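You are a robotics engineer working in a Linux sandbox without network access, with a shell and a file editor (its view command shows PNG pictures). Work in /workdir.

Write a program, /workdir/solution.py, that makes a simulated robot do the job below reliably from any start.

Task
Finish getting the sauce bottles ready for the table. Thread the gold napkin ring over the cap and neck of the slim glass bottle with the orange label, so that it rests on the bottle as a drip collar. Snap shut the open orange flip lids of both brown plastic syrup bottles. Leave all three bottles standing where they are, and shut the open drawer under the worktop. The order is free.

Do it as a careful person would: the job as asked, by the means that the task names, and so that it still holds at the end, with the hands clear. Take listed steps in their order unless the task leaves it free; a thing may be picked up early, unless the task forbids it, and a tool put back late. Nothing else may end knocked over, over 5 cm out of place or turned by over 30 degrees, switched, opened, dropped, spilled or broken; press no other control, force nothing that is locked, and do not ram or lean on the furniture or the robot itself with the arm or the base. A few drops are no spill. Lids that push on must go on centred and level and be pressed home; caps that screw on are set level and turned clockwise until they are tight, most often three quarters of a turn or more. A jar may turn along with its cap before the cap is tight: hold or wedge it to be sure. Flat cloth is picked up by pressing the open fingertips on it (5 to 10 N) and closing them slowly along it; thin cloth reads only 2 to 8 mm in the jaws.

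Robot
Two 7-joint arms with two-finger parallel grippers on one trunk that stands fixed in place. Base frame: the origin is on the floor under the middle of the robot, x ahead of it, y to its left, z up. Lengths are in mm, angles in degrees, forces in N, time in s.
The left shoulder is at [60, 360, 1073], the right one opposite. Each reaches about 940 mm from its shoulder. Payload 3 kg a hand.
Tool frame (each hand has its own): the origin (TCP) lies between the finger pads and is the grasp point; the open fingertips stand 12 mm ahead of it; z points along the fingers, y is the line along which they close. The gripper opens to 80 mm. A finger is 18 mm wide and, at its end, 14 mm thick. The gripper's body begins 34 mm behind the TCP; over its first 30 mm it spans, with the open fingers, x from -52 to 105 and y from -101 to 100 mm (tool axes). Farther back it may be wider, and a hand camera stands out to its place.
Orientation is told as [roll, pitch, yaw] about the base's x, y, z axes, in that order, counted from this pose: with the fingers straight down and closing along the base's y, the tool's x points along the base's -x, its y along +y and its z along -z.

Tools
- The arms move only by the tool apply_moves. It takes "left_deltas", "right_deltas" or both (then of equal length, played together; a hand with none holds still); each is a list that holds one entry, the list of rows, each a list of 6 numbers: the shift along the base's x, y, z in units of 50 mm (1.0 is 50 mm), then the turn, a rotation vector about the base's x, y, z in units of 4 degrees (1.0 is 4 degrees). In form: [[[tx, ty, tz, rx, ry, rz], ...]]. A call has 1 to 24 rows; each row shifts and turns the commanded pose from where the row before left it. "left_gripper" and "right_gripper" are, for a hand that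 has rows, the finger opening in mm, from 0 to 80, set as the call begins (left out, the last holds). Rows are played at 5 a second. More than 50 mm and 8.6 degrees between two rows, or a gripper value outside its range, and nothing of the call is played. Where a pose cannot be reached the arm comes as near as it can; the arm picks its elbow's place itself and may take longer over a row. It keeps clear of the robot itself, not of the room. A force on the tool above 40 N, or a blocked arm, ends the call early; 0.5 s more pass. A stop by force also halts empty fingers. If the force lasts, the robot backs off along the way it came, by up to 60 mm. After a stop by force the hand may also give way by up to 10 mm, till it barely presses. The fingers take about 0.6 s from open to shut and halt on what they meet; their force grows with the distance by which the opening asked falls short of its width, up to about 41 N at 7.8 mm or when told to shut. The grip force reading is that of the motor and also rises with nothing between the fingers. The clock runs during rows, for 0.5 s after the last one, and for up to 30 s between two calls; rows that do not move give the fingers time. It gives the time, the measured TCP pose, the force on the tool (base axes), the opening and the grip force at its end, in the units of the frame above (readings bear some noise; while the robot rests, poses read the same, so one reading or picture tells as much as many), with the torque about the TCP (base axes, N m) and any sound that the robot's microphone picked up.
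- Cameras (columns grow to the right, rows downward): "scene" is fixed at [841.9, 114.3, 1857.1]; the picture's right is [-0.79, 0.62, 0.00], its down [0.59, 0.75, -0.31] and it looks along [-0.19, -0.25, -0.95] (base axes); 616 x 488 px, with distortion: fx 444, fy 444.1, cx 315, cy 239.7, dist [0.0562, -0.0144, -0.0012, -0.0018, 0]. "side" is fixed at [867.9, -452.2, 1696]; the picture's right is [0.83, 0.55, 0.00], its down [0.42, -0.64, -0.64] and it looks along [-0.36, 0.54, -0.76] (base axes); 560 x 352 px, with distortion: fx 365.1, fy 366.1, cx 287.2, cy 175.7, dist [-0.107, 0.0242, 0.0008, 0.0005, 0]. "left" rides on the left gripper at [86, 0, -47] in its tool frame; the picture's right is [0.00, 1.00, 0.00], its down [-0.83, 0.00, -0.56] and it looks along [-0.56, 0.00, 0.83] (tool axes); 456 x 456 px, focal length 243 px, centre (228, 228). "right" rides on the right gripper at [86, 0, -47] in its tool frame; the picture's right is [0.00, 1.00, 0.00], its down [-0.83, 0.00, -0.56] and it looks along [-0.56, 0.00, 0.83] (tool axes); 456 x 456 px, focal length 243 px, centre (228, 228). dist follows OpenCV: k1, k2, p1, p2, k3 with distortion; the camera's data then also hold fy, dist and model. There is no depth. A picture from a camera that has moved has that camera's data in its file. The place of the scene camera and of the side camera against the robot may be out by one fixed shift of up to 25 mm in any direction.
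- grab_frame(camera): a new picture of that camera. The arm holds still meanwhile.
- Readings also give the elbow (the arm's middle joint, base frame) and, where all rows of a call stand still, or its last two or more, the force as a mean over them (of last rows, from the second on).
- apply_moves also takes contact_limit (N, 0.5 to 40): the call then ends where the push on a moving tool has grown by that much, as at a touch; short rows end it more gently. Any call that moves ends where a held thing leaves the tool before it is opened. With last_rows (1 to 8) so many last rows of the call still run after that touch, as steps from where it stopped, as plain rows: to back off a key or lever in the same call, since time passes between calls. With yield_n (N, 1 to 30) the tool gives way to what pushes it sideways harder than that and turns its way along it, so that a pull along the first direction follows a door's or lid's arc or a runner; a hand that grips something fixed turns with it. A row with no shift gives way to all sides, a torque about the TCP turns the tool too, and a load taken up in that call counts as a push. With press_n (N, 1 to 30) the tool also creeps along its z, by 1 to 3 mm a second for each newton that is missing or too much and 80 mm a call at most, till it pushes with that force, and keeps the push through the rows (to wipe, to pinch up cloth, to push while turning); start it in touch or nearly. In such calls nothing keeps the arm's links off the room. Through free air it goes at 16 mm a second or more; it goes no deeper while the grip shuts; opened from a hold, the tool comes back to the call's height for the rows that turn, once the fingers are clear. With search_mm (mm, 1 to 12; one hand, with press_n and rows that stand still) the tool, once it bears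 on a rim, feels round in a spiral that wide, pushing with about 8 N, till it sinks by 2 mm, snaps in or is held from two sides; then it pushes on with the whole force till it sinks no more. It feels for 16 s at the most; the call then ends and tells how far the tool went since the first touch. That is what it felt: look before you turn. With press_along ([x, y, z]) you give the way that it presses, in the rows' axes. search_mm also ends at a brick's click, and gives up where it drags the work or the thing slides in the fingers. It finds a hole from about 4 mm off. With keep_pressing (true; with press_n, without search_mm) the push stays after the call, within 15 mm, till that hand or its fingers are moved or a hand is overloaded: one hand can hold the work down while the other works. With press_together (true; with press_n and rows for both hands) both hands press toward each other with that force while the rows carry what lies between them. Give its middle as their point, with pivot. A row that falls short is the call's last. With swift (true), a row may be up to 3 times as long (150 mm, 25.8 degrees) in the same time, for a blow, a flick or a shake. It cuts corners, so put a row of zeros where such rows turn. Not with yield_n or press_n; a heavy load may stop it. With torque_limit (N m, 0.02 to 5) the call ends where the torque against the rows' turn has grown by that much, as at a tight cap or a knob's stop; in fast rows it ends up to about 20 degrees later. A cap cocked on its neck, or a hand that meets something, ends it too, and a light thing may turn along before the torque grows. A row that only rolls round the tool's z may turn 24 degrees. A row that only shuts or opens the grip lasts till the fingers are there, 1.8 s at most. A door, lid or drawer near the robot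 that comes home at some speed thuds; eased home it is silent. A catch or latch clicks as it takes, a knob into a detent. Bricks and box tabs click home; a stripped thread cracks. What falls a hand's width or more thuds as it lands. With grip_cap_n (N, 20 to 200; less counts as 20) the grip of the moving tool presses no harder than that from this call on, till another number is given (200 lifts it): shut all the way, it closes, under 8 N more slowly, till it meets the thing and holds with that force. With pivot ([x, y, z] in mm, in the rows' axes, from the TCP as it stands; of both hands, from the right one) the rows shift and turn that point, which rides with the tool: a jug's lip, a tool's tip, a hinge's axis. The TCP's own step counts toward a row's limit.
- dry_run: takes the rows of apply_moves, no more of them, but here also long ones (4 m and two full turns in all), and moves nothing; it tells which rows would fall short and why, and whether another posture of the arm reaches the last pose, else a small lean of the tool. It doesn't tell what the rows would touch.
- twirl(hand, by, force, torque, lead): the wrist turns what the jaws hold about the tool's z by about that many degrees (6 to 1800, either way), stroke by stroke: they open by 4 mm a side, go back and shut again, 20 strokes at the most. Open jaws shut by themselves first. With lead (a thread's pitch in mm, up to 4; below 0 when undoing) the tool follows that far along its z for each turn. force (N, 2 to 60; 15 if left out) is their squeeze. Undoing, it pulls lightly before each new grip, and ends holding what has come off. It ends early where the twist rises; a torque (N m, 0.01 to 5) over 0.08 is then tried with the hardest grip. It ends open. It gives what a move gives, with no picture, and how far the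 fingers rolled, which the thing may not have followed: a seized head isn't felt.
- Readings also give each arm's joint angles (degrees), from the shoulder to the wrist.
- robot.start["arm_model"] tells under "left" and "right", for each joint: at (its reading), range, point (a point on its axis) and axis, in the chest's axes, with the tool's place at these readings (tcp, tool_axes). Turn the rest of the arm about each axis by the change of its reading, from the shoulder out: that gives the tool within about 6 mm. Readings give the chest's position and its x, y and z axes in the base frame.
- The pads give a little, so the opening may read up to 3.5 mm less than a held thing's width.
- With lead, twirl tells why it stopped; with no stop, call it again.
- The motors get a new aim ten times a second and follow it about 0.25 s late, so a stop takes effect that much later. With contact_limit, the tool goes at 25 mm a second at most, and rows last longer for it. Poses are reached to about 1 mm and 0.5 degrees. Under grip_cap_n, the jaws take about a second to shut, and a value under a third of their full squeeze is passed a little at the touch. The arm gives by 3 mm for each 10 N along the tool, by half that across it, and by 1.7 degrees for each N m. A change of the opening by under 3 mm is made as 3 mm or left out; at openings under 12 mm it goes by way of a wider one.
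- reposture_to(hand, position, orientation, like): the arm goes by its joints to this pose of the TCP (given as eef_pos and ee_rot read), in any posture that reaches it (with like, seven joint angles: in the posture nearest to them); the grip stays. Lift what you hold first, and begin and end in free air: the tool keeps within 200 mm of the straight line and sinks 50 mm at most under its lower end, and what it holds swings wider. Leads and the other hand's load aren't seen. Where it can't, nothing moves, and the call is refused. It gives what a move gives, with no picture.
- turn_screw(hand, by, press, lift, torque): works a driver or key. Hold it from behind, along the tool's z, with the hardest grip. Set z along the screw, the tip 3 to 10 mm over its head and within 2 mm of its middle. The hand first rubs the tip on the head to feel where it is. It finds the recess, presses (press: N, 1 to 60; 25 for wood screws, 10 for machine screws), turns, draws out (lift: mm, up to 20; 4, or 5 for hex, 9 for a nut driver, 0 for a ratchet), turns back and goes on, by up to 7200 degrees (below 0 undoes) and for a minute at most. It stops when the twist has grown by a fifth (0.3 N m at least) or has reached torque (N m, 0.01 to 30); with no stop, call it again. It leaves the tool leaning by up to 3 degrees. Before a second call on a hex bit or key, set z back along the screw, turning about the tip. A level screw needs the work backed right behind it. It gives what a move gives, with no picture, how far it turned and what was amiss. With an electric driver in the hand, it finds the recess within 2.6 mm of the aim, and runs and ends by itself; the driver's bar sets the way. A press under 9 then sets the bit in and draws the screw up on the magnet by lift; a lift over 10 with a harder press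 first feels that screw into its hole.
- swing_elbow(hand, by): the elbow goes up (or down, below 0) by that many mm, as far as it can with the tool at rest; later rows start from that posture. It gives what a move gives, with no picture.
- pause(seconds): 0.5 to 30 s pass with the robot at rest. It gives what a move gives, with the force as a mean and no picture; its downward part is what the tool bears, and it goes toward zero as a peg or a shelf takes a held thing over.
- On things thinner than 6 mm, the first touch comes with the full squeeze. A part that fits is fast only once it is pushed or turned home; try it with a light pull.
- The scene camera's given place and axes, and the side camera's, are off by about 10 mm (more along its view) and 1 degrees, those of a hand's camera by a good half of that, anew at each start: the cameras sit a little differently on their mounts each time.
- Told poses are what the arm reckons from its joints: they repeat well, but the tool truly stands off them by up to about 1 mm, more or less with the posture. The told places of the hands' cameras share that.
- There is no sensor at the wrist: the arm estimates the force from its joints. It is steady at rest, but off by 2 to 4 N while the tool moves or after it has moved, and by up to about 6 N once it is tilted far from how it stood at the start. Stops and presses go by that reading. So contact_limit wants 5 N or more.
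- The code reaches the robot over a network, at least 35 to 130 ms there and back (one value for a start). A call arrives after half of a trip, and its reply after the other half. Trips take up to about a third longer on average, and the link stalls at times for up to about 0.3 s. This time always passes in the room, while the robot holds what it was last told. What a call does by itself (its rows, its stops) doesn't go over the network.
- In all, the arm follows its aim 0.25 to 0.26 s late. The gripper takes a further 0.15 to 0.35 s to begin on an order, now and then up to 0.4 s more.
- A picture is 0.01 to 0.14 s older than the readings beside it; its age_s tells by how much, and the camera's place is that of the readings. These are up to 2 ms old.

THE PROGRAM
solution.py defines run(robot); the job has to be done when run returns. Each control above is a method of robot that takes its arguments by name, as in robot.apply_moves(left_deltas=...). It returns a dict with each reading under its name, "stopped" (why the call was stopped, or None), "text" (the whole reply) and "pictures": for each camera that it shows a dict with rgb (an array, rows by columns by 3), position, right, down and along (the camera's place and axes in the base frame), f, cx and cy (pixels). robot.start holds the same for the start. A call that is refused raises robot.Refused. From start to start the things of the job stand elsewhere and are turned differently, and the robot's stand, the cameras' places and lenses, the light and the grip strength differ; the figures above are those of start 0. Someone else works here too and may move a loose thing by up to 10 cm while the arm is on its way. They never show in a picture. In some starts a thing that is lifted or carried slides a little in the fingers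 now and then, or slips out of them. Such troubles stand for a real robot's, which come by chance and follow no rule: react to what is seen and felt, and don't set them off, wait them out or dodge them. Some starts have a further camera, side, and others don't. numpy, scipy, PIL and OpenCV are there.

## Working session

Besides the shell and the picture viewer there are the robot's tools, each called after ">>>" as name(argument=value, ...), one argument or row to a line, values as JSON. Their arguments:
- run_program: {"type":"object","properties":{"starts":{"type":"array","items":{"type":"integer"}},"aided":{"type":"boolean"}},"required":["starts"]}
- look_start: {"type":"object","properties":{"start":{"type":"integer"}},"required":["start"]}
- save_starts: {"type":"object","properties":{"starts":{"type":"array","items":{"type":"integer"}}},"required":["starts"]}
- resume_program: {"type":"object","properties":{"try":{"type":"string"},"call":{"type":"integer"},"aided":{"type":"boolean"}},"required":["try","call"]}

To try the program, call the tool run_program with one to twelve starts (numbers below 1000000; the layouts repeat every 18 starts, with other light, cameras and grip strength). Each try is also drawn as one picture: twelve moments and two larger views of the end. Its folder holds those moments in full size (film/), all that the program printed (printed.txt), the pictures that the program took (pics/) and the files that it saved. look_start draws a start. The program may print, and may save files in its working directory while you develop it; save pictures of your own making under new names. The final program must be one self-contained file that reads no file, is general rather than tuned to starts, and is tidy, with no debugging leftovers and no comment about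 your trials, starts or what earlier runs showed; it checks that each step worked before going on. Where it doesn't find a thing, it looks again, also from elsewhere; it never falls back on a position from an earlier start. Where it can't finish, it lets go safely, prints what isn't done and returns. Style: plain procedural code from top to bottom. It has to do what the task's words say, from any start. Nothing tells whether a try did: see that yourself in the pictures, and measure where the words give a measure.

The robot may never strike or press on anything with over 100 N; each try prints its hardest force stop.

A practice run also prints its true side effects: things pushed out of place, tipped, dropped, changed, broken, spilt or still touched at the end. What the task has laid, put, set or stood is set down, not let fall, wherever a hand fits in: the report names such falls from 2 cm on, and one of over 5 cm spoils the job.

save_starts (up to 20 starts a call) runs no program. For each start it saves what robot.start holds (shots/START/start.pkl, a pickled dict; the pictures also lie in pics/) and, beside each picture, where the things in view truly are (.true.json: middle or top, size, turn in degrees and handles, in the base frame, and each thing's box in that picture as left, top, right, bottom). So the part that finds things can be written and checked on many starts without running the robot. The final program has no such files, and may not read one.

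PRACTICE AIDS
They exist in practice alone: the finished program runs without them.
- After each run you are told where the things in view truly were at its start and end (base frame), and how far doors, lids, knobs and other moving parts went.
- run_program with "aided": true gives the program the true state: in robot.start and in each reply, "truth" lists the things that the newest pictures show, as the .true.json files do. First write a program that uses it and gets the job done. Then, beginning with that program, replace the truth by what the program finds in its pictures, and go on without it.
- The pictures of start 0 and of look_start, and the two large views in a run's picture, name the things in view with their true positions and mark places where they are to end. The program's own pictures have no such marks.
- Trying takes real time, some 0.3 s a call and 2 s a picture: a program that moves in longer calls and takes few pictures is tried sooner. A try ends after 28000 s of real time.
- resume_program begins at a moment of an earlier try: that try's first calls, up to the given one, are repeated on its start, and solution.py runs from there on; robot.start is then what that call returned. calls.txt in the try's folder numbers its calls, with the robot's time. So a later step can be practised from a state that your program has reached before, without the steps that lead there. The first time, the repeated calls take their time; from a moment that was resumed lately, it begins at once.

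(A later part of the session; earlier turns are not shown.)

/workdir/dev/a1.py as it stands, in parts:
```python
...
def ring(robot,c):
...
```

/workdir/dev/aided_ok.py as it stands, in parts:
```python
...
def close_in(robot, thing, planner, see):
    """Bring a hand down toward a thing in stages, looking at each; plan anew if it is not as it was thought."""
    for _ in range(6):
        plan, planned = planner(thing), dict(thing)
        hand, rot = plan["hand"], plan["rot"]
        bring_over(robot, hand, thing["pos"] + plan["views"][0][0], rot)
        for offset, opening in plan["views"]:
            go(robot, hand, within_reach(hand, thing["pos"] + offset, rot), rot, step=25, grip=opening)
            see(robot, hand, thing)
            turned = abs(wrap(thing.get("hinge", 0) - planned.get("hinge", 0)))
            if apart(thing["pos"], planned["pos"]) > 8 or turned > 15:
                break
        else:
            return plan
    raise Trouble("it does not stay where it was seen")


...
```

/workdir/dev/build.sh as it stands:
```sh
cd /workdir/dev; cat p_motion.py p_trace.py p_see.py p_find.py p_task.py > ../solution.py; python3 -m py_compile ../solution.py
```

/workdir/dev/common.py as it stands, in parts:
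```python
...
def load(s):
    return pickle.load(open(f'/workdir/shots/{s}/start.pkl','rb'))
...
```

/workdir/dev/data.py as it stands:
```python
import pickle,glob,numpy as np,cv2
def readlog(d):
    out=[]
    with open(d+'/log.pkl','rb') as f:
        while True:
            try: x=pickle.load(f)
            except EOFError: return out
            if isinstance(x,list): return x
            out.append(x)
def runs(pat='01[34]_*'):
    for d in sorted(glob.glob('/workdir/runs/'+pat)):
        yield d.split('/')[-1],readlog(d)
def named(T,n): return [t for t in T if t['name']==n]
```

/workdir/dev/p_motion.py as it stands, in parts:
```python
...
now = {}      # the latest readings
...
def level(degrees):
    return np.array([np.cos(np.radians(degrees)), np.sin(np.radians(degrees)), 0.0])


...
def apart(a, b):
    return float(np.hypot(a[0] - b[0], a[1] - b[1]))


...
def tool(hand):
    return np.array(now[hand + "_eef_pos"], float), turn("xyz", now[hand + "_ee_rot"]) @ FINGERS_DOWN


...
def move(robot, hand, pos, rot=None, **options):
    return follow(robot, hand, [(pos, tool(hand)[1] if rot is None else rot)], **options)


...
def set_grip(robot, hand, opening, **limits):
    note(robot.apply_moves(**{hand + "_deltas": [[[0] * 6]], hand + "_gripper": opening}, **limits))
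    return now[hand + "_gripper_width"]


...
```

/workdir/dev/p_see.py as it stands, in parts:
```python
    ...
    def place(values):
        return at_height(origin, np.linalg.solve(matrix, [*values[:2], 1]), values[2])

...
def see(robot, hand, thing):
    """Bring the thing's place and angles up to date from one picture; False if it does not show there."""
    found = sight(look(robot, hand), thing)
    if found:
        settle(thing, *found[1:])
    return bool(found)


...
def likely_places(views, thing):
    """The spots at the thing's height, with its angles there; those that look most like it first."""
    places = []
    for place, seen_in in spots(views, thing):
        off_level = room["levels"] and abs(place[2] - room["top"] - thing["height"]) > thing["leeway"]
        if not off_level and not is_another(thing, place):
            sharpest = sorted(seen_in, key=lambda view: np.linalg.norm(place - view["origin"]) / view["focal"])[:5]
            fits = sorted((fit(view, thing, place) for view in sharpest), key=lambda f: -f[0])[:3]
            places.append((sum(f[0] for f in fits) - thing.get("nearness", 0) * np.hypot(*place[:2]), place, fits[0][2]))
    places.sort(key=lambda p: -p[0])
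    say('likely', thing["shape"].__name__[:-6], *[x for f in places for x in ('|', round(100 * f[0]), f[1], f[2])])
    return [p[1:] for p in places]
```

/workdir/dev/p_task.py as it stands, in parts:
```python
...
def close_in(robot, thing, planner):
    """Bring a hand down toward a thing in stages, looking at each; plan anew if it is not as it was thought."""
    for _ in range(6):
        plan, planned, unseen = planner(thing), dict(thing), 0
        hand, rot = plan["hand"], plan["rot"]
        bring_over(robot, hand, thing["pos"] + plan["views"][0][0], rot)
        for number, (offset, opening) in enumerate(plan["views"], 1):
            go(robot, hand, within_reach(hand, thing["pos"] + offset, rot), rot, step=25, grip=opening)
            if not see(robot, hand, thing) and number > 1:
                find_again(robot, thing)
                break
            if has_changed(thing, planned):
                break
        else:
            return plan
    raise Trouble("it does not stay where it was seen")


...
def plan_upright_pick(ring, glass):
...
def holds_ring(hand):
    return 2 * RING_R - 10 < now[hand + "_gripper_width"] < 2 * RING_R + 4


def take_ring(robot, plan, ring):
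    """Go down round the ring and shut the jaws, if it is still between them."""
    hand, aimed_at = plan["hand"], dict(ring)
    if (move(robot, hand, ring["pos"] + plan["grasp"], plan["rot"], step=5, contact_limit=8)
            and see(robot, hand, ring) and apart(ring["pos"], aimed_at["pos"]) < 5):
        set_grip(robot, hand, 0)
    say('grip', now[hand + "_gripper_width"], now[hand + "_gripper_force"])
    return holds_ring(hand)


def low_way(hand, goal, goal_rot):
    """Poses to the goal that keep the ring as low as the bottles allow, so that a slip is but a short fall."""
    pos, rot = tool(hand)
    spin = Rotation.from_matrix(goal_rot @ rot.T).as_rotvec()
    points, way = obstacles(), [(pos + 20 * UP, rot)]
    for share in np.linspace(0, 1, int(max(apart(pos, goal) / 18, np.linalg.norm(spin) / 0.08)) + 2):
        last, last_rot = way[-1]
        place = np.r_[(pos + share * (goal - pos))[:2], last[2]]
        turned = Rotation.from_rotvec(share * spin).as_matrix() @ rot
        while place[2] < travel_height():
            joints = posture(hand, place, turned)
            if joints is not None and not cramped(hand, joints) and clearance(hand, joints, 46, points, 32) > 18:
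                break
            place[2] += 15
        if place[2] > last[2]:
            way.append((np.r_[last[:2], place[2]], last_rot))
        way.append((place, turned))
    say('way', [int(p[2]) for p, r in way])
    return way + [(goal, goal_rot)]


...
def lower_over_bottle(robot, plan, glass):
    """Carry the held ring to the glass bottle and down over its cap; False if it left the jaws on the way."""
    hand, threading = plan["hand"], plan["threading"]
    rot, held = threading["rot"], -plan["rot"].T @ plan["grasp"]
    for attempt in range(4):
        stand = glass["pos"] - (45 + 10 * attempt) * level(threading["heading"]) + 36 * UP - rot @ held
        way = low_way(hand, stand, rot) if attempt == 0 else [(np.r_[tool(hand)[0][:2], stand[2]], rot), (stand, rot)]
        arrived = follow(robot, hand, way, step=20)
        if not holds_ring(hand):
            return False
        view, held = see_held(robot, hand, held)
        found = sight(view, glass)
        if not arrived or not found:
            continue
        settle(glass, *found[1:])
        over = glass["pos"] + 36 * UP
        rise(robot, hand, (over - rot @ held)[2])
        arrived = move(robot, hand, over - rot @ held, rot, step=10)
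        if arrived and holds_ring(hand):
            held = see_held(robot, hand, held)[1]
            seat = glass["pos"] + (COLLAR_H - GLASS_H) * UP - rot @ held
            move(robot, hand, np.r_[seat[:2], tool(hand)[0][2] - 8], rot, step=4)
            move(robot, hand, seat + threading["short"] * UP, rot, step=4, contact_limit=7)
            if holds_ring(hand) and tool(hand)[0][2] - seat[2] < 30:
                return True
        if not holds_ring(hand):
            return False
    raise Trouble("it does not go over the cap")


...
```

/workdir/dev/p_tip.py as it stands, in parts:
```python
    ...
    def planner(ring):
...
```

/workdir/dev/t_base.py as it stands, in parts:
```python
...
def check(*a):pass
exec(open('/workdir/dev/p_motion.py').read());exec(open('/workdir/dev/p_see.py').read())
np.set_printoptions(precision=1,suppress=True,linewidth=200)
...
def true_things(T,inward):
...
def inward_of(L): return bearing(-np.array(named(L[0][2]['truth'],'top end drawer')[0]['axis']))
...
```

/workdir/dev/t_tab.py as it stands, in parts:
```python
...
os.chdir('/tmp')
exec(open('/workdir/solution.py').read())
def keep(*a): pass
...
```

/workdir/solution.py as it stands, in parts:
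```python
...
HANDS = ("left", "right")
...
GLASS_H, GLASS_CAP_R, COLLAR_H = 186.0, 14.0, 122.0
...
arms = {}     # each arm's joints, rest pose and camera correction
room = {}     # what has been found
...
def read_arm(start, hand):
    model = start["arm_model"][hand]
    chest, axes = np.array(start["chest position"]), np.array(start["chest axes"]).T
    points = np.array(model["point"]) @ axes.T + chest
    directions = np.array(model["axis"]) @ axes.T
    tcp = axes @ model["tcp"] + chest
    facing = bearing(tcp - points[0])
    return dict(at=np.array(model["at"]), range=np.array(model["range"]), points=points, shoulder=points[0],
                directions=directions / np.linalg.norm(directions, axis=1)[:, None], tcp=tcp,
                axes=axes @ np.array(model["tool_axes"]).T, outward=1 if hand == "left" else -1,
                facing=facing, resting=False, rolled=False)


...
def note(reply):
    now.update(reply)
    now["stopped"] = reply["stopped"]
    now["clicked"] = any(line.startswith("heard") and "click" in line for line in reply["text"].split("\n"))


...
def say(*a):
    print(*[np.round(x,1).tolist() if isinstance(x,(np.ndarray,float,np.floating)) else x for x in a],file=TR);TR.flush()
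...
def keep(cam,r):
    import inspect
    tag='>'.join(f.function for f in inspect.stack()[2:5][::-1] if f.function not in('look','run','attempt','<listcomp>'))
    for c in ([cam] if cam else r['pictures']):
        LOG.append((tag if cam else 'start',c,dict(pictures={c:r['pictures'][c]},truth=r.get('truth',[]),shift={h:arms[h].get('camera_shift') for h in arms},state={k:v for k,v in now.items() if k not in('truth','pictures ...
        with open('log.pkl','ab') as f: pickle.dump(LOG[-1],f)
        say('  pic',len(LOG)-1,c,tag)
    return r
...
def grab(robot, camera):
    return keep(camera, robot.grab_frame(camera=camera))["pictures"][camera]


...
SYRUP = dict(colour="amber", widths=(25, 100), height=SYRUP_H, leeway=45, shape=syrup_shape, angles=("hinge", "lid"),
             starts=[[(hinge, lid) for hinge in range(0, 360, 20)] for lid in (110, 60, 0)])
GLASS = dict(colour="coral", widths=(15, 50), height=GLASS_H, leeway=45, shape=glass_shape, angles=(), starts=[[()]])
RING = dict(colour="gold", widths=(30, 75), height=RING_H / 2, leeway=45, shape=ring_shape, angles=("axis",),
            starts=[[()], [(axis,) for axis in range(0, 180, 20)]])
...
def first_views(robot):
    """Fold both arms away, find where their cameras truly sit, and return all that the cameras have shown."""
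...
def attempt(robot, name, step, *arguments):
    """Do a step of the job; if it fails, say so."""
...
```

```bash
cd /workdir/runs; for d in 018_*; do echo == $d; head -3 $d/printed.txt; awk '/^TIPPED/{p=1} p' $d/trace.txt | grep -v "^  *pic\|^   [lr] " | cut -c1-170 | head -40; done
```

```text
== 018_start1
Not done: tip (cannot tip)
== 018_start13
TIPPED
likely ring | 217 [573.0, 466.2, 914.2] []
   ERR napkin ring [5.0, -1.8, -9.8] 0
   sight ring | 75 [572.0, 466.9, 924.6] []
   sight ring | 75 [571.0, 466.8, 926.4] []
   ERR napkin ring [3.6, -1.2, 1.0] 0
pick plan left 11.8 40 62.0 [-11.7, 7.6, -0.1, 155.2, -0.1, -22.8, -180.0] th 17.2 40 1 29.5
   sight ring | 75 [570.9, 467.1, 923.1] []
   ERR napkin ring [2.9, -0.9, -0.9] 0
   sight ring | 79 [570.0, 467.3, 923.1] []
   ERR napkin ring [2.0, -0.7, -0.9] 0
   sight ring | 82 [569.2, 468.1, 923.1] []
   ERR napkin ring [1.2, 0.1, -0.9] 0
   sight ring | 79 [568.1, 467.7, 923.1] []
   ERR napkin ring [0.1, -0.3, -0.9] 0
grip 45.1 24.1
way [951, 951, 951, 951, 951, 1116, 1116, 1146, 1146]
collar 33 [-12.8, -74.1, 0.0]
collar 0 [150.7, -94.0, 0.0]
likely ring | 219 [650.2, 451.2, 915.7] []
   ERR napkin ring [7.2, -3.8, -8.3] 0
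   sight ring | 74 [647.5, 453.2, 925.8] []
   sight ring | 75 [645.1, 451.8, 926.3] []
   ERR napkin ring [3.3, -2.6, 5.9] 0
pick plan left 17.0 45 20.9 [-26.7, 16.2, 12.7, 123.1, -133.6, 5.9, -47.0] th 17.2 45 1 30.8
   sight ring | 76 [645.3, 453.7, 923.1] []
   ERR napkin ring [2.3, -1.3, -0.9] 0
   sight ring | 80 [644.8, 453.8, 923.1] []
   ERR napkin ring [1.8, -1.2, -0.9] 0
   sight ring | 76 [644.5, 453.6, 923.1] []
   ERR napkin ring [1.5, -1.4, -0.9] 0
   sight ring | 71 [643.5, 454.3, 923.1] []
   ERR napkin ring [0.5, -0.7, -0.9] 0
grip 44.2 24.3
way [949, 949, 949, 1039, 1039, 1129, 1129, 1144, 1144, 1144]
   held 86 [1.5, -1.0, 8.5] 42.6
   ERR napkin ring [1.8, 0.2, 1.4] 0
   sight glass | 85 [662.7, 546.5, 1095.1] []
   ERR tangy sauce bottle [2.7, -0.5, -0.9] 0
   held 86 [2.4, -0.6, 8.2] 42.6
== 018_start6
Not done: tip (cannot tip)
== 018_start7
TIPPED
likely ring | 208 [717.3, -74.4, 936.3] []
   ERR napkin ring [4.3, 1.6, 12.3] 0
   sight ring | 75 [715.3, -73.8, 921.7] []
   sight ring | 75 [716.8, -74.4, 923.7] []
   ERR napkin ring [3.1, 1.9, 3.0] 0
pick plan left -29.5 36 88.9 [35.8, 38.2, -3.0, 97.3, -5.6, 8.7, -170.2] th -17.1 39 16 8.7
   sight ring | 75 [717.1, -76.1, 925.9] []
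   ERR napkin ring [4.1, -0.1, 1.9] 0
   sight ring | 76 [714.8, -76.0, 925.9] []
   ERR napkin ring [1.8, 0.0, 1.9] 0
   sight ring | 76 [713.2, -76.0, 925.9] []
   ERR napkin ring [0.2, 0.0, 1.9] 0
   sight ring | 72 [713.3, -76.3, 925.9] []
   ERR napkin ring [0.3, -0.3, 1.9] 0
grip 44.8 26.1
way [957, 957, 957, 957, 957, 957, 957, 957, 957, 957, 1122, 1122, 1122, 1122, 1122, 1137, 1137, 1152, 1152]
   held 77 [-4.6, -1.9, 14.5] 44.6
   ERR napkin ring [-1.2, 1.3, -0.5] 3
   sight glass | 87 [913.4, 98.2, 1097.9] []
   ERR tangy sauce bottle [1.4, 1.2, 1.9] 0
   held 79 [-5.1, -1.2, 15.4] 44.8
   ERR napkin ring [-0.7, 0.9, -1.7] 3
collar 47 [3.2, -0.1, 0.0]
```

```bash
cd /workdir/runs; for d in 018_start7 018_start13; do grep -B8 -A1 "^TIPPED" $d/trace.txt | cut -c1-200; done; ls 018_start7/film | head -20
```

```text
   ERR napkin ring [1.7, -0.7, 1.9] 0
   r 117.3 [715.3, -77.1, 928.9] err 1.2 q [14, 49, 6, 66, 19, 81, -127] sw 9 F [-1.6, -1.4, 0.9] w 62.0 {'contact_limit': 8}  
  pic 23 right take_ring>see
   sight ring | 0 [2573664.8, -1128673.2, -937768.5] []
grip 62.0 0.1
way [948, 1083, 1083, 1083, 1083, 1083, 1083, 1083, 1083, 1083, 1083, 1083, 1083, 1083, 1083, 1083, 1083, 1083, 1083, 1083, 1083, 1083, 1083, 1083]
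   r 125.9 [715.0, -76.6, 968.2] err 0.5 q [24, 27, -3, 118, -15, -10, -166] sw -6 F [-2.3, -0.8, 4.1] w 62.0   
   r 128.2 [715.0, -76.9, 1167.7] err 0.2 q [15, 9, 8, 111, -4, 15, -177] sw 6 F [-1.4, -0.6, 2.4] w 62.0   
TIPPED
   r 129.2 [692.6, -140.0, 1203.1] err 0.8 q [10, 0, 10, 114, 7, 26, -190] sw 0 F [-1.2, 0.5, 3.0] w 62.0   
  pic 23 left take_ring>see
   sight ring | 55 [562.2, 464.3, 923.1] []
   ERR napkin ring [3.2, 0.3, -0.9] 0
grip 42.8 24.2
way [946, 946, 946, 946, 946, 946, 946, 946, 946, 946, 946, 946, 946, 946, 946, 946, 946, 946, 946]
   l 77.3 [561.8, 464.3, 964.5] err 0.7 q [-6, -2, -7, 142, -141, 19, -30] sw 1 F [1.6, 1.6, -2.0] w 42.0   
   l 79.6 [561.8, 464.3, 948.3] err 11.2 q [-6, 0, -6, 142, -142, 21, -27] sw 0 F [0.7, 0.4, -1.9] w 42.0 {'contact_limit': 6} stopped in row 9 (left hand): the force on the tool changed by as much 
   l 82.5 [561.4, 463.8, 1164.6] err 0.8 q [-10, -25, -6, 146, -70, 12, -105] sw 16 F [1.6, 1.5, -2.2] w 61.9   
TIPPED
   l 83.9 [528.6, 406.3, 1200.4] err 0.4 q [18, -38, -22, 147, -35, 32, -149] sw 92 F [0.0, 1.1, -1.5] w 61.9   
00_0s.png
01_13s.png
02_31s.png
03_51s.png
04_71s.png
05_85s.png
06_102s.png
07_117s.png
08_131s.png
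09_149s.png
10_168s.png
11_188s.png
```

View /workdir/runs/018_start7/film.png

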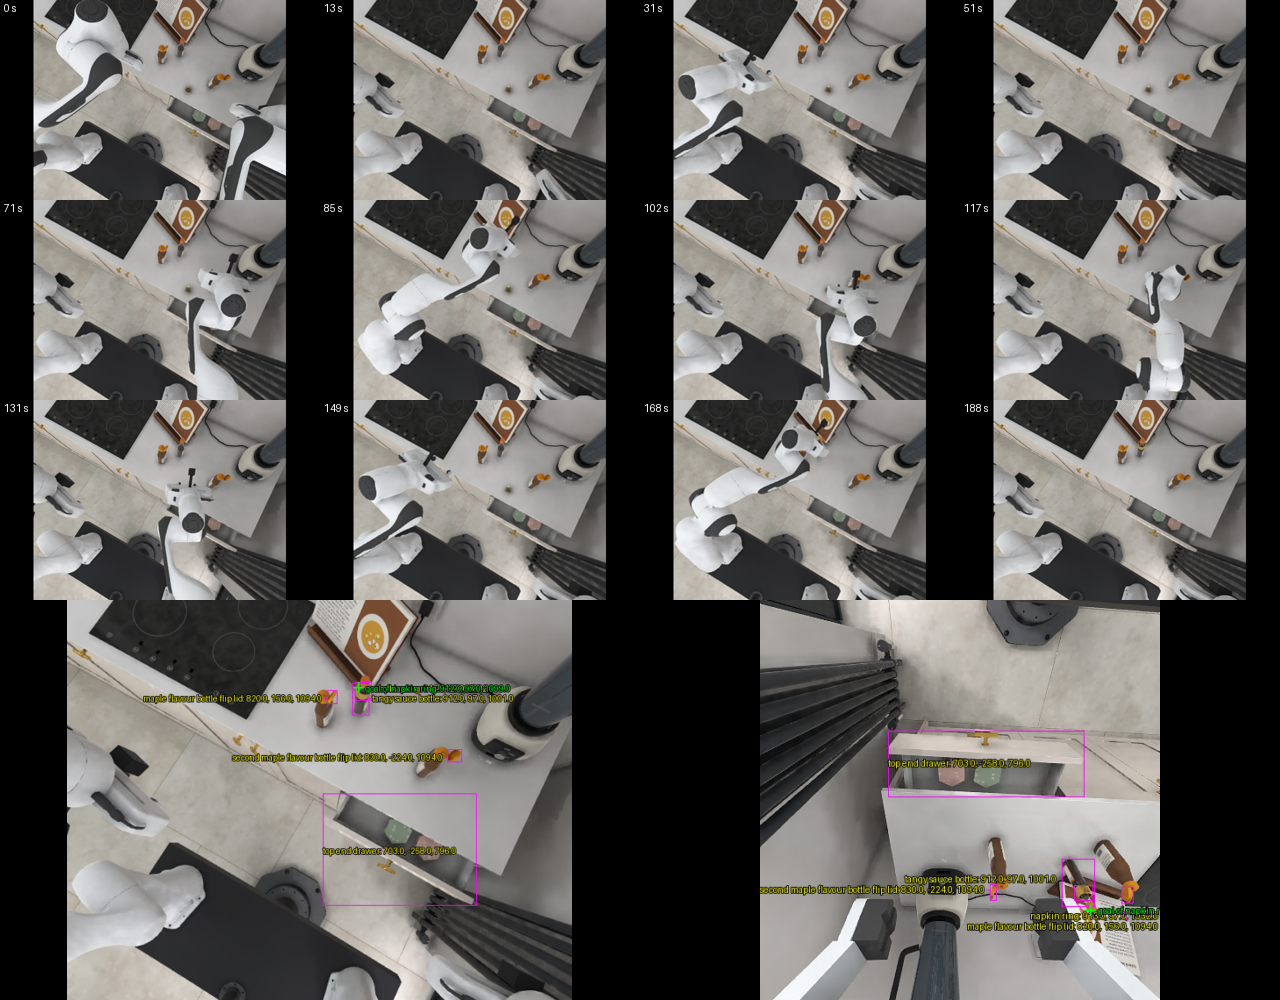

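```bash
cd /workdir/dev; cat > p_resume.py <<'E'


class Wrapped:
    def __init__(self, robot, start):
        self.robot, self.start = robot, start
    def __getattr__(self, name):
        return getattr(self.robot, name)


def run(robot):
    import pickle
    saved = pickle.load(open("/workdir/shots/2/start.pkl", "rb")) if "arm_model" not in robot.start else robot.start
    start = dict(robot.start, arm_model=saved["arm_model"])
    start["pictures"] = {c: robot.grab_frame(camera=c)["pictures"][c] for c in ("scene",)}
    robot = Wrapped(robot, start)
    note(robot.start)
    arms.update({hand: read_arm(robot.start, hand) for hand in HANDS})
    left, right = (arms[hand]["tcp"] for hand in HANDS)
    room.update(bottles=[], levels=[], inward=45, top=min(left[2], right[2]) - GLASS_H - 70)
    for hand in HANDS:
        arms[hand]["facing"] = 16
    views = first_views(robot)
    syrups, glass = [dict(SYRUP), dict(SYRUP)], dict(GLASS)
    syrups = [s for s in syrups if attempt(robot, "shutting a syrup bottle's lid", find_bottle, s, views)]
    has_glass = attempt(robot, "threading the napkin ring", find_bottle, glass, views)
    for s in syrups:
        s["hinge"] = -45
    say("TIPPED")
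    attempt(robot, "threading the napkin ring", thread_ring, dict(RING), glass, views)
    for hand in HANDS:
        attempt(robot, "folding the %s arm away" % hand, rest, hand)
E
python3 - <<'E'
import pickle
s=pickle.load(open('/workdir/shots/2/start.pkl','rb'))
import json
t=open('/workdir/dev/p_resume.py').read().replace('pickle.load(open("/workdir/shots/2/start.pkl", "rb"))','dict(arm_model=%s)'%json.dumps(s['arm_model'],default=lambda a:a.tolist()))
open('/workdir/dev/p_resume.py','w').write(t)
E
sh build.sh; cat p_resume.py >> ../solution.py; tail -3 ../runs/013_start2/calls.txt
```

```text
78 98.5 s grab_frame
79 99.6 s apply_moves
80 103.8 s reposture_to
```

>>> resume_program(
  try="013_start2",
  call=80,
  aided=true,
)

```text
start 2: the program ran to its end; ended at 262 s after 114 calls; force stops 0; side effects: napkin ring tipped; napkin ring on the floor; napkin ring was dropped, not set down; picture: runs/019_start2/film.png
truly, at the start (base frame, mm): napkin ring middle [459.0, 572.0, 924.0], turned 62.0 degrees; tangy sauce bottle middle [660.0, 556.0, 1001.0], turned -12.0 degrees; top end drawer middle [644.0, 351.0, 796.0], slid to 140.0 (shut 0.0, open 420.0); maple flavour bottle flip lid middle [434.0, 726.0, 1094.0], turned to 110.0 degrees (shut 0.0, open 150.0); second maple flavour bottle flip lid middle [710.0, 464.0, 1094.0], turned to 110.0 degrees (shut 0.0, open 150.0); lid middle [660.0, 556.0, 1087.0], turned -12.0 degrees; maple flavour bottle middle [414.0, 746.0, 993.0], turned -135.0 degrees
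truly, at the end (base frame, mm): napkin ring middle [-1585.0, 1809.0, 14.0], turned -4.0 degrees; tangy sauce bottle middle [660.0, 556.0, 1001.0], turned -12.0 degrees; top end drawer middle [743.0, 450.0, 796.0], slid to 0.0 (shut 0.0, open 420.0); maple flavour bottle flip lid middle [413.0, 746.0, 1081.0], turned to 0.0 degrees (shut 0.0, open 150.0); second maple flavour bottle flip lid middle [689.0, 485.0, 1081.0], turned to 0.0 degrees (shut 0.0, open 150.0); lid middle [660.0, 556.0, 1087.0], turned -12.0 degrees
truly, parts that move: top end drawer slides from 0 (shut) to 420 (open) mm: 140 at the start, -0 to 140 on the way, 0 at the end; maple flavour bottle flip lid turns from 0 (shut) to 150 (open) degrees: 110 at the start, 0 to 110 on the way, 0 at the end; second maple flavour bottle flip lid turns from 0 (shut) to 150 (open) degrees: 110 at the start, 0 to 110 on the way, 0 at the end; third end drawer slides from 0 (shut) to 420 (open) mm: 0 at the start, 0 to 0 on the way, 0 at the end; second end drawer slides from 0 (shut) to 420 (open) mm: 0 at the start, 0 to 0 on the way, 0 at the end; blender speed dial turns from 0 (shut) to 120 (open) degrees: 0 at the start, 0 to 0 on the way, 0 at the end; hob plus key slides from 0 (shut) to 2 (open) mm: -0 at the start, -0 to -0 on the way, -0 at the end; hob minus key slides from 0 (shut) to 2 (open) mm: -0 at the start, -0 to -0 on the way, -0 at the end
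Not done: threading the napkin ring (it was not found)
```

```bash
cd /workdir/runs; for d in 019_*; do echo == $d; head -20 $d/printed.txt; awk '/^TIPPED/{p=1} p' $d/trace.txt | grep -v "^  *pic\|^   [lr] " | cut -c1-170 | head -50; done
```

```text
== 019_start2
Not done: threading the napkin ring (it was not found)
TIPPED
likely ring | 195 [533.6, 605.8, 932.8] [86.2]
   ERR napkin ring [-2.4, -0.2, 1.8] 90
   sight ring | 73 [535.2, 607.8, 918.1] [89.4]
   sight ring | 70 [536.2, 606.8, 920.3] [89.5]
   ERR napkin ring [-0.4, 1.1, -6.7] 90
pick plan left 89.4 -10 22.0 [-31.0, 10.8, 1.5, 125.2, 11.0, 49.6, -127.7] th None None None None
   sight ring | 57 [533.7, 607.9, 924.8] [90.1]
   ERR napkin ring [-2.3, 1.9, -6.2] 90
   sight ring | 70 [534.1, 608.9, 924.8] [89.7]
   ERR napkin ring [-1.9, 2.9, -6.2] 90
   sight ring | 68 [534.6, 609.0, 924.8] [89.4]
   ERR napkin ring [-1.4, 3.0, -6.2] 90
   sight ring | 54 [534.8, 608.0, 924.8] [86.3]
   ERR napkin ring [-1.2, 2.0, -6.2] 90
grip 42.1 37.7
way [956, 956, 956, 986, 986, 986, 986, 986, 986, 986, 986, 986, 986, 986, 986, 986, 986, 986, 986, 986, 986]
likely ring | 164 [528.4, 605.5, 954.4] []
   ERR napkin ring [-1.6, 1.5, 30.4] 0
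   sight ring | 75 [529.9, 606.4, 922.8] []
   sight ring | 75 [530.8, 605.4, 924.0] []
   ERR napkin ring [0.2, 1.7, 4.2] 0
pick plan left 27.6 40 54.5 [-27.7, 8.1, 0.1, 153.9, 0.1, -22.0, -180.1] th 10.1 40 1 11.7
   sight ring | 76 [529.8, 605.6, 924.8] []
   ERR napkin ring [-0.2, 1.6, 0.8] 0
   sight ring | 81 [529.9, 605.1, 924.8] []
   ERR napkin ring [-0.1, 1.1, 0.8] 0
   sight ring | 81 [588.4, 639.2, 924.8] [] | 56 [580.7, 640.9, 924.8] [167.4]
   ERR napkin ring [0.4, 1.2, 0.8] 0
pick plan left 27.8 40 17.8 [-27.7, 15.5, -0.1, 141.4, -0.1, -16.9, -179.9] th 10.1 40 1 11.7
   sight ring | 76 [588.4, 638.6, 924.8] []
   ERR napkin ring [0.4, 0.6, 0.8] 0
   sight ring | 81 [588.4, 638.1, 924.8] []
   ERR napkin ring [0.4, 0.1, 0.8] 0
   sight ring | 87 [587.8, 638.2, 924.8] []
   ERR napkin ring [-0.2, 0.2, 0.8] 0
   sight ring | 88 [588.0, 638.3, 924.8] []
   ERR napkin ring [0.0, 0.3, 0.8] 0
grip 41.9 37.8
way [953, 953, 953, 953, 1028, 1028, 1133, 1133, 1148, 1148, 1148]
collar 0 [4.0, 2.9, 0.0]
collar 0 [155.1, 98.2, 0.0]
likely ring
likely ring
likely ring
likely ring
likely ring
likely ring
likely ring
```

```bash
cd /workdir/runs; awk '/^TIPPED/{p=1} p' 019_start2/trace.txt | grep -A4 "^grip" | cut -c1-330; echo; for d in 01[3-9]_*; do grep -H -B2 "left the tool" $d/trace.txt | grep -v "pic\|ERR\|sight" | cut -c1-220; done
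```

```text
grip 42.1 37.7
way [956, 956, 956, 986, 986, 986, 986, 986, 986, 986, 986, 986, 986, 986, 986, 986, 986, 986, 986, 986, 986]
   l 181.0 [534.3, 607.2, 962.4] err 1.1 q [-52, 8, 16, 129, -135, -6, -53] sw 11 F [-1.0, 3.0, -1.2] w 42.1   
   l 183.5 [535.5, 607.0, 940.7] err 7.0 q [-58, 11, 23, 128, -142, -3, -46] sw 21 F [-0.3, 2.0, 1.4] w 42.1 {'contact_limit': 6} stopped in row 10 (left hand): the force on the tool changed by as muc 
   l 188.5 [534.9, 607.2, 1126.4] err 0.8 q [-1, -20, -29, 145, -28, 14, -160] sw 54 F [0.2, 0.8, -1.7] w 62.2   
--
grip 41.9 37.8
way [953, 953, 953, 953, 1028, 1028, 1133, 1133, 1148, 1148, 1148]
   l 225.2 [596.3, 591.7, 1121.8] err 50.0 q [53, -34, -75, 132, -63, 28, -141] sw 163 F [-0.6, 2.2, 1.1] w 0.0  stopped in row 15 (left hand): the held thing left the tool; the comma ['heard: thud']
   l 227.3 [596.1, 591.6, 1126.7] err 0.2 q [53, -34, -74, 132, -63, 29, -142] sw 165 F [-0.8, 2.0, 0.5] w 62.0   
   l 228.2 [596.3, 591.9, 1167.8] err 1.0 q [51, -37, -68, 129, -59, 35, -145] sw 173 F [-1.5, 0.1, -1.4] w 62.0   

013_start2/trace.txt-   l 91.6 [457.0, 568.0, 1139.0] err 0.6 q [-55, -40, 32, 156, -18, 25, -126] sw -129 F [1.2, 1.2, -1.7] w 45.2   
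013_start2/trace.txt-  > held [-1.8, 0.0, 8.1] 0 45.2
013_start2/trace.txt:   l 92.7 [505.4, 560.8, 1138.7] err 108.2 q [-52, -32, 27, 153, -21, 13, -135] sw -86 F [-1.2, 2.2, 0.1] w 16.4  stopped in row 3 (left hand): the held thing left the tool; the comman ['heard: thud'
017_start13/trace.txt-grip 42.6 24.1
017_start13/trace.txt-way [951, 951, 951, 951, 951, 1011, 1011, 1131, 1131, 1146, 1146]
017_start13/trace.txt:   l 163.3 [585.8, 498.4, 1010.7] err 136.6 q [-17, -3, 2, 150, -4, -7, -177] sw 0 F [0.3, 0.7, -2.3] w 11.8  stopped in row 9 (left hand): the held thing left the tool; the comman 
017_start2/trace.txt-grip 45.2 38.0
017_start2/trace.txt-way [952, 952, 952, 952, 952, 952, 952, 952, 952, 997, 997, 1012, 1012, 1027, 1027, 1132, 1132, 1147, 1147]
017_start2/trace.txt:   l 168.1 [533.9, 556.5, 952.5] err 203.8 q [-120, -34, 94, 155, -30, -29, -119] sw -176 F [-0.2, 0.3, -0.6] w 35.2  stopped in row 9 (left hand): the held thing left the tool; the comman 
018_start13/trace.txt-grip 45.1 24.1
018_start13/trace.txt-way [951, 951, 951, 951, 951, 1116, 1116, 1146, 1146]
018_start13/trace.txt:   l 103.5 [594.4, 505.6, 1044.9] err 99.8 q [61, -27, -81, 139, -79, 18, -122] sw 136 F [-0.3, -0.5, -1.8] w 7.6  stopped in row 11 (left hand): the held thing left the tool; the comma 
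019_start2/trace.txt-grip 41.9 37.8
019_start2/trace.txt-way [953, 953, 953, 953, 1028, 1028, 1133, 1133, 1148, 1148, 1148]
019_start2/trace.txt:   l 225.2 [596.3, 591.7, 1121.8] err 50.0 q [53, -34, -75, 132, -63, 28, -141] sw 163 F [-0.6, 2.2, 1.1] w 0.0  stopped in row 15 (left hand): the held thing left the tool; the comma ['heard: thud']
```

```bash
cd /workdir/dev; python3 - <<'E'
s=open('p_task.py').read()
old=s[s.index('def take_ring'):s.index('def low_way')]
new='''def take_ring(robot, plan, ring):
    """Go down round the ring and shut the jaws, unless it is seen to have left its place."""
    hand, aim = plan["hand"], ring["pos"]
    if move(robot, hand, aim + plan["grasp"], plan["rot"], step=5, contact_limit=8):
        if not see(robot, hand, ring) or apart(ring["pos"], aim) < 5:
            set_grip(robot, hand, 0)
    say('grip', now[hand + "_gripper_width"], now[hand + "_gripper_force"])
    return holds_ring(hand)


'''
s=s.replace(old,new)
s=s.replace('''"""Carry the held ring to the glass bottle and down over its cap; False if it left the jaws on the way."""''','''"""Carry the held ring to the glass bottle and down over its cap, or till it leaves the jaws."""''')
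s=s.replace('''        if not holds_ring(hand):
            return False
''','''        if not holds_ring(hand):
            return
''').replace('''tool(hand)[0][2] - seat[2] < 30:
                return True''','''tool(hand)[0][2] - seat[2] < 30:
                return''')
s=s.replace('''for attempt in range(4):
        stand = glass["pos"] - (45 + 10 * attempt)''','''for count in range(4):
        stand = glass["pos"] - (45 + 10 * count)''').replace('if attempt == 0 else','if count == 0 else')
s=s.replace('plan, planned, unseen = planner(thing), dict(thing), 0','plan, planned = planner(thing), dict(thing)')
open('p_task.py','w').write(s)
E
sh build.sh
cat > t_plan.py <<'E'
exec(open('t_base.py').read())
exec(open('/workdir/dev/p_task.py').read())
import json,re
rng=np.random.default_rng(int(sys.argv[1]))
LAY={}
for d in sorted(glob.glob('/workdir/runs/01[34]_*')):
    n=int(d.split('start')[1]);L=readlog(d);T={}
    for t,c,r in L:
        for x in r['truth']:
            if x['name'] in('napkin ring','tangy sauce bottle') or 'flip lid' in x['name']: T.setdefault(x['name'],x)
    LAY[n]=(true_things(list(T.values()),inward_of(L)),inward_of(L))
bad=0;tot=0;gaps=[]
for n,(T,inw) in sorted(LAY.items()):
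    st=pickle.load(open(f'/workdir/shots/{n}/start.pkl','rb'))
    for h in HANDS: arms[h]=read_arm(st,h)
    B=[dict(pos=p,hinge=a[0],lid=0) for k,p,a in T if k=='syrup'];g=[dict(pos=p) for k,p,a in T if k=='glass'][0];r0=[p for k,p,a in T if k=='ring'][0]
    room.update(bottles=B+[g],top=910,inward=inw)
    out=[]
    for i in range(int(sys.argv[2])):
        while True:
            p=r0+rng.uniform(30,100)*level(rng.uniform(0,360))
            if all(apart(p,b['pos'])>(62 if 'lid' in b else 55) for b in room['bottles']) and p@level(inw)>(680 if abs(inw)<20 else 680): break
        t=time.process_time();pl=plan_upright_pick(dict(pos=p),g);tot+=1
        if pl is None: bad+=1;out.append(('X',p[:2].round().tolist(),[round(apart(p,b['pos'])) for b in room['bottles']]))
        else: out.append(round(pl['gap']))
    print(n,out,round(time.process_time()-t,1),flush=True)
print(bad,tot)
E
timeout 560 python3 t_plan.py 1 6
```

```text
0 [8, 26, 13, 29, 62, 62] 0.2
1 [53, 23, 56, 52, 37, 40] 3.2
2 [70, 118, 56, 94, 46, 123] 3.0
3 [34, 64, 86, 26, 10, 26] 2.8
4 [54, 62, 53, 38, 62, 62] 1.7
5 [35, 24, 9, 24, 24, 19] 2.1
6 [12, 62, 15, 62, 43, 62] 0.2
7 [81, 63, 77, 29, 81, 81] 2.3
8 [23, 27, 14, 76, 28, 30] 3.4
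9 [62, 29, 43, 62, 62, 47] 1.2
10 [21, 62, 35, 19, 34, 62] 1.4
11 [19, 19, 14, ('X', [376.0, 770.0], [93, 473, 188]), 44, 21] 1.2
12 [62, 52, 62, 62, 36, 54] 0.2
13 [42, 57, 81, 43, 56, 94] 0.3
14 [62, 62, 36, 62, 31, 19] 0.4
15 [38, 17, 48, 34, 24, 12] 0.5
16 [32, 62, 60, 43, 23, 62] 0.2
17 [('X', [757.0, -30.0], [224, 180, 89]), 20, 20, 2, 38, 24] 0.3
2 108
```

```bash
cd /workdir/dev; cat > final.py <<'E'
import re
HEAD = '''"""Shut the drawer, snap both syrup bottles' flip lids shut, and thread the napkin ring onto the glass bottle.

Things are found by their colour and placed by laying their outlines on the hand cameras' pictures. Each step looks
again as the hand comes near, and checks its result. Lengths are in mm, angles in degrees, forces in N.
"""
'''
text = HEAD + "".join(open("/workdir/dev/%s.py" % p).read() for p in ("p_motion", "p_see", "p_find", "p_task"))
text = re.sub(r"^ *(say|trace|check|keep)\(.*\n", "", text, flags=re.M)
text = text.replace('keep(camera, robot.grab_frame(camera=camera))', 'robot.grab_frame(camera=camera)')
assert not re.search(r"\b(say|trace|check|keep|open)\(", text)
compile(text, "solution.py", "exec")
open("/workdir/solution.py", "w").write(text)
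print(len(text.split("\n")), "lines; longest", max(map(len, text.split("\n"))))
E
python3 final.py; python3 -m pyflakes ../solution.py 2>&1 | head; awk 'length>120{print FILENAME": "FNR": "length}' ../solution.py; for n in $(grep -o "^[A-Z_, ]* =" ../solution.py | tr -d '=,') $(grep -o "^def [a-z_]*" ../solution.py | cut -c5-); do c=$(grep -ow "$n" ../solution.py | wc -l); [ $c -lt 2 ] && echo unused $n; done; true
```

```text
1037 lines; longest 121
python3.13: No module named pyflakes
../solution.py: 603: 121
unused run
```

```bash
cd /workdir/dev; python3 - <<'E'
s=open('p_see.py').read()
s=s.replace('''            places.append((sum(f[0] for f in fits) - thing.get("nearness", 0) * np.hypot(*place[:2]), place, fits[0][2]))
''','''            score = sum(f[0] for f in fits) - thing.get("nearness", 0) * np.hypot(*place[:2])
            places.append((score, place, fits[0][2]))
''')
open('p_see.py','w').write(s)
E
python3 final.py; cp ../solution.py v1.py
```

```text
1038 lines; longest 120
```

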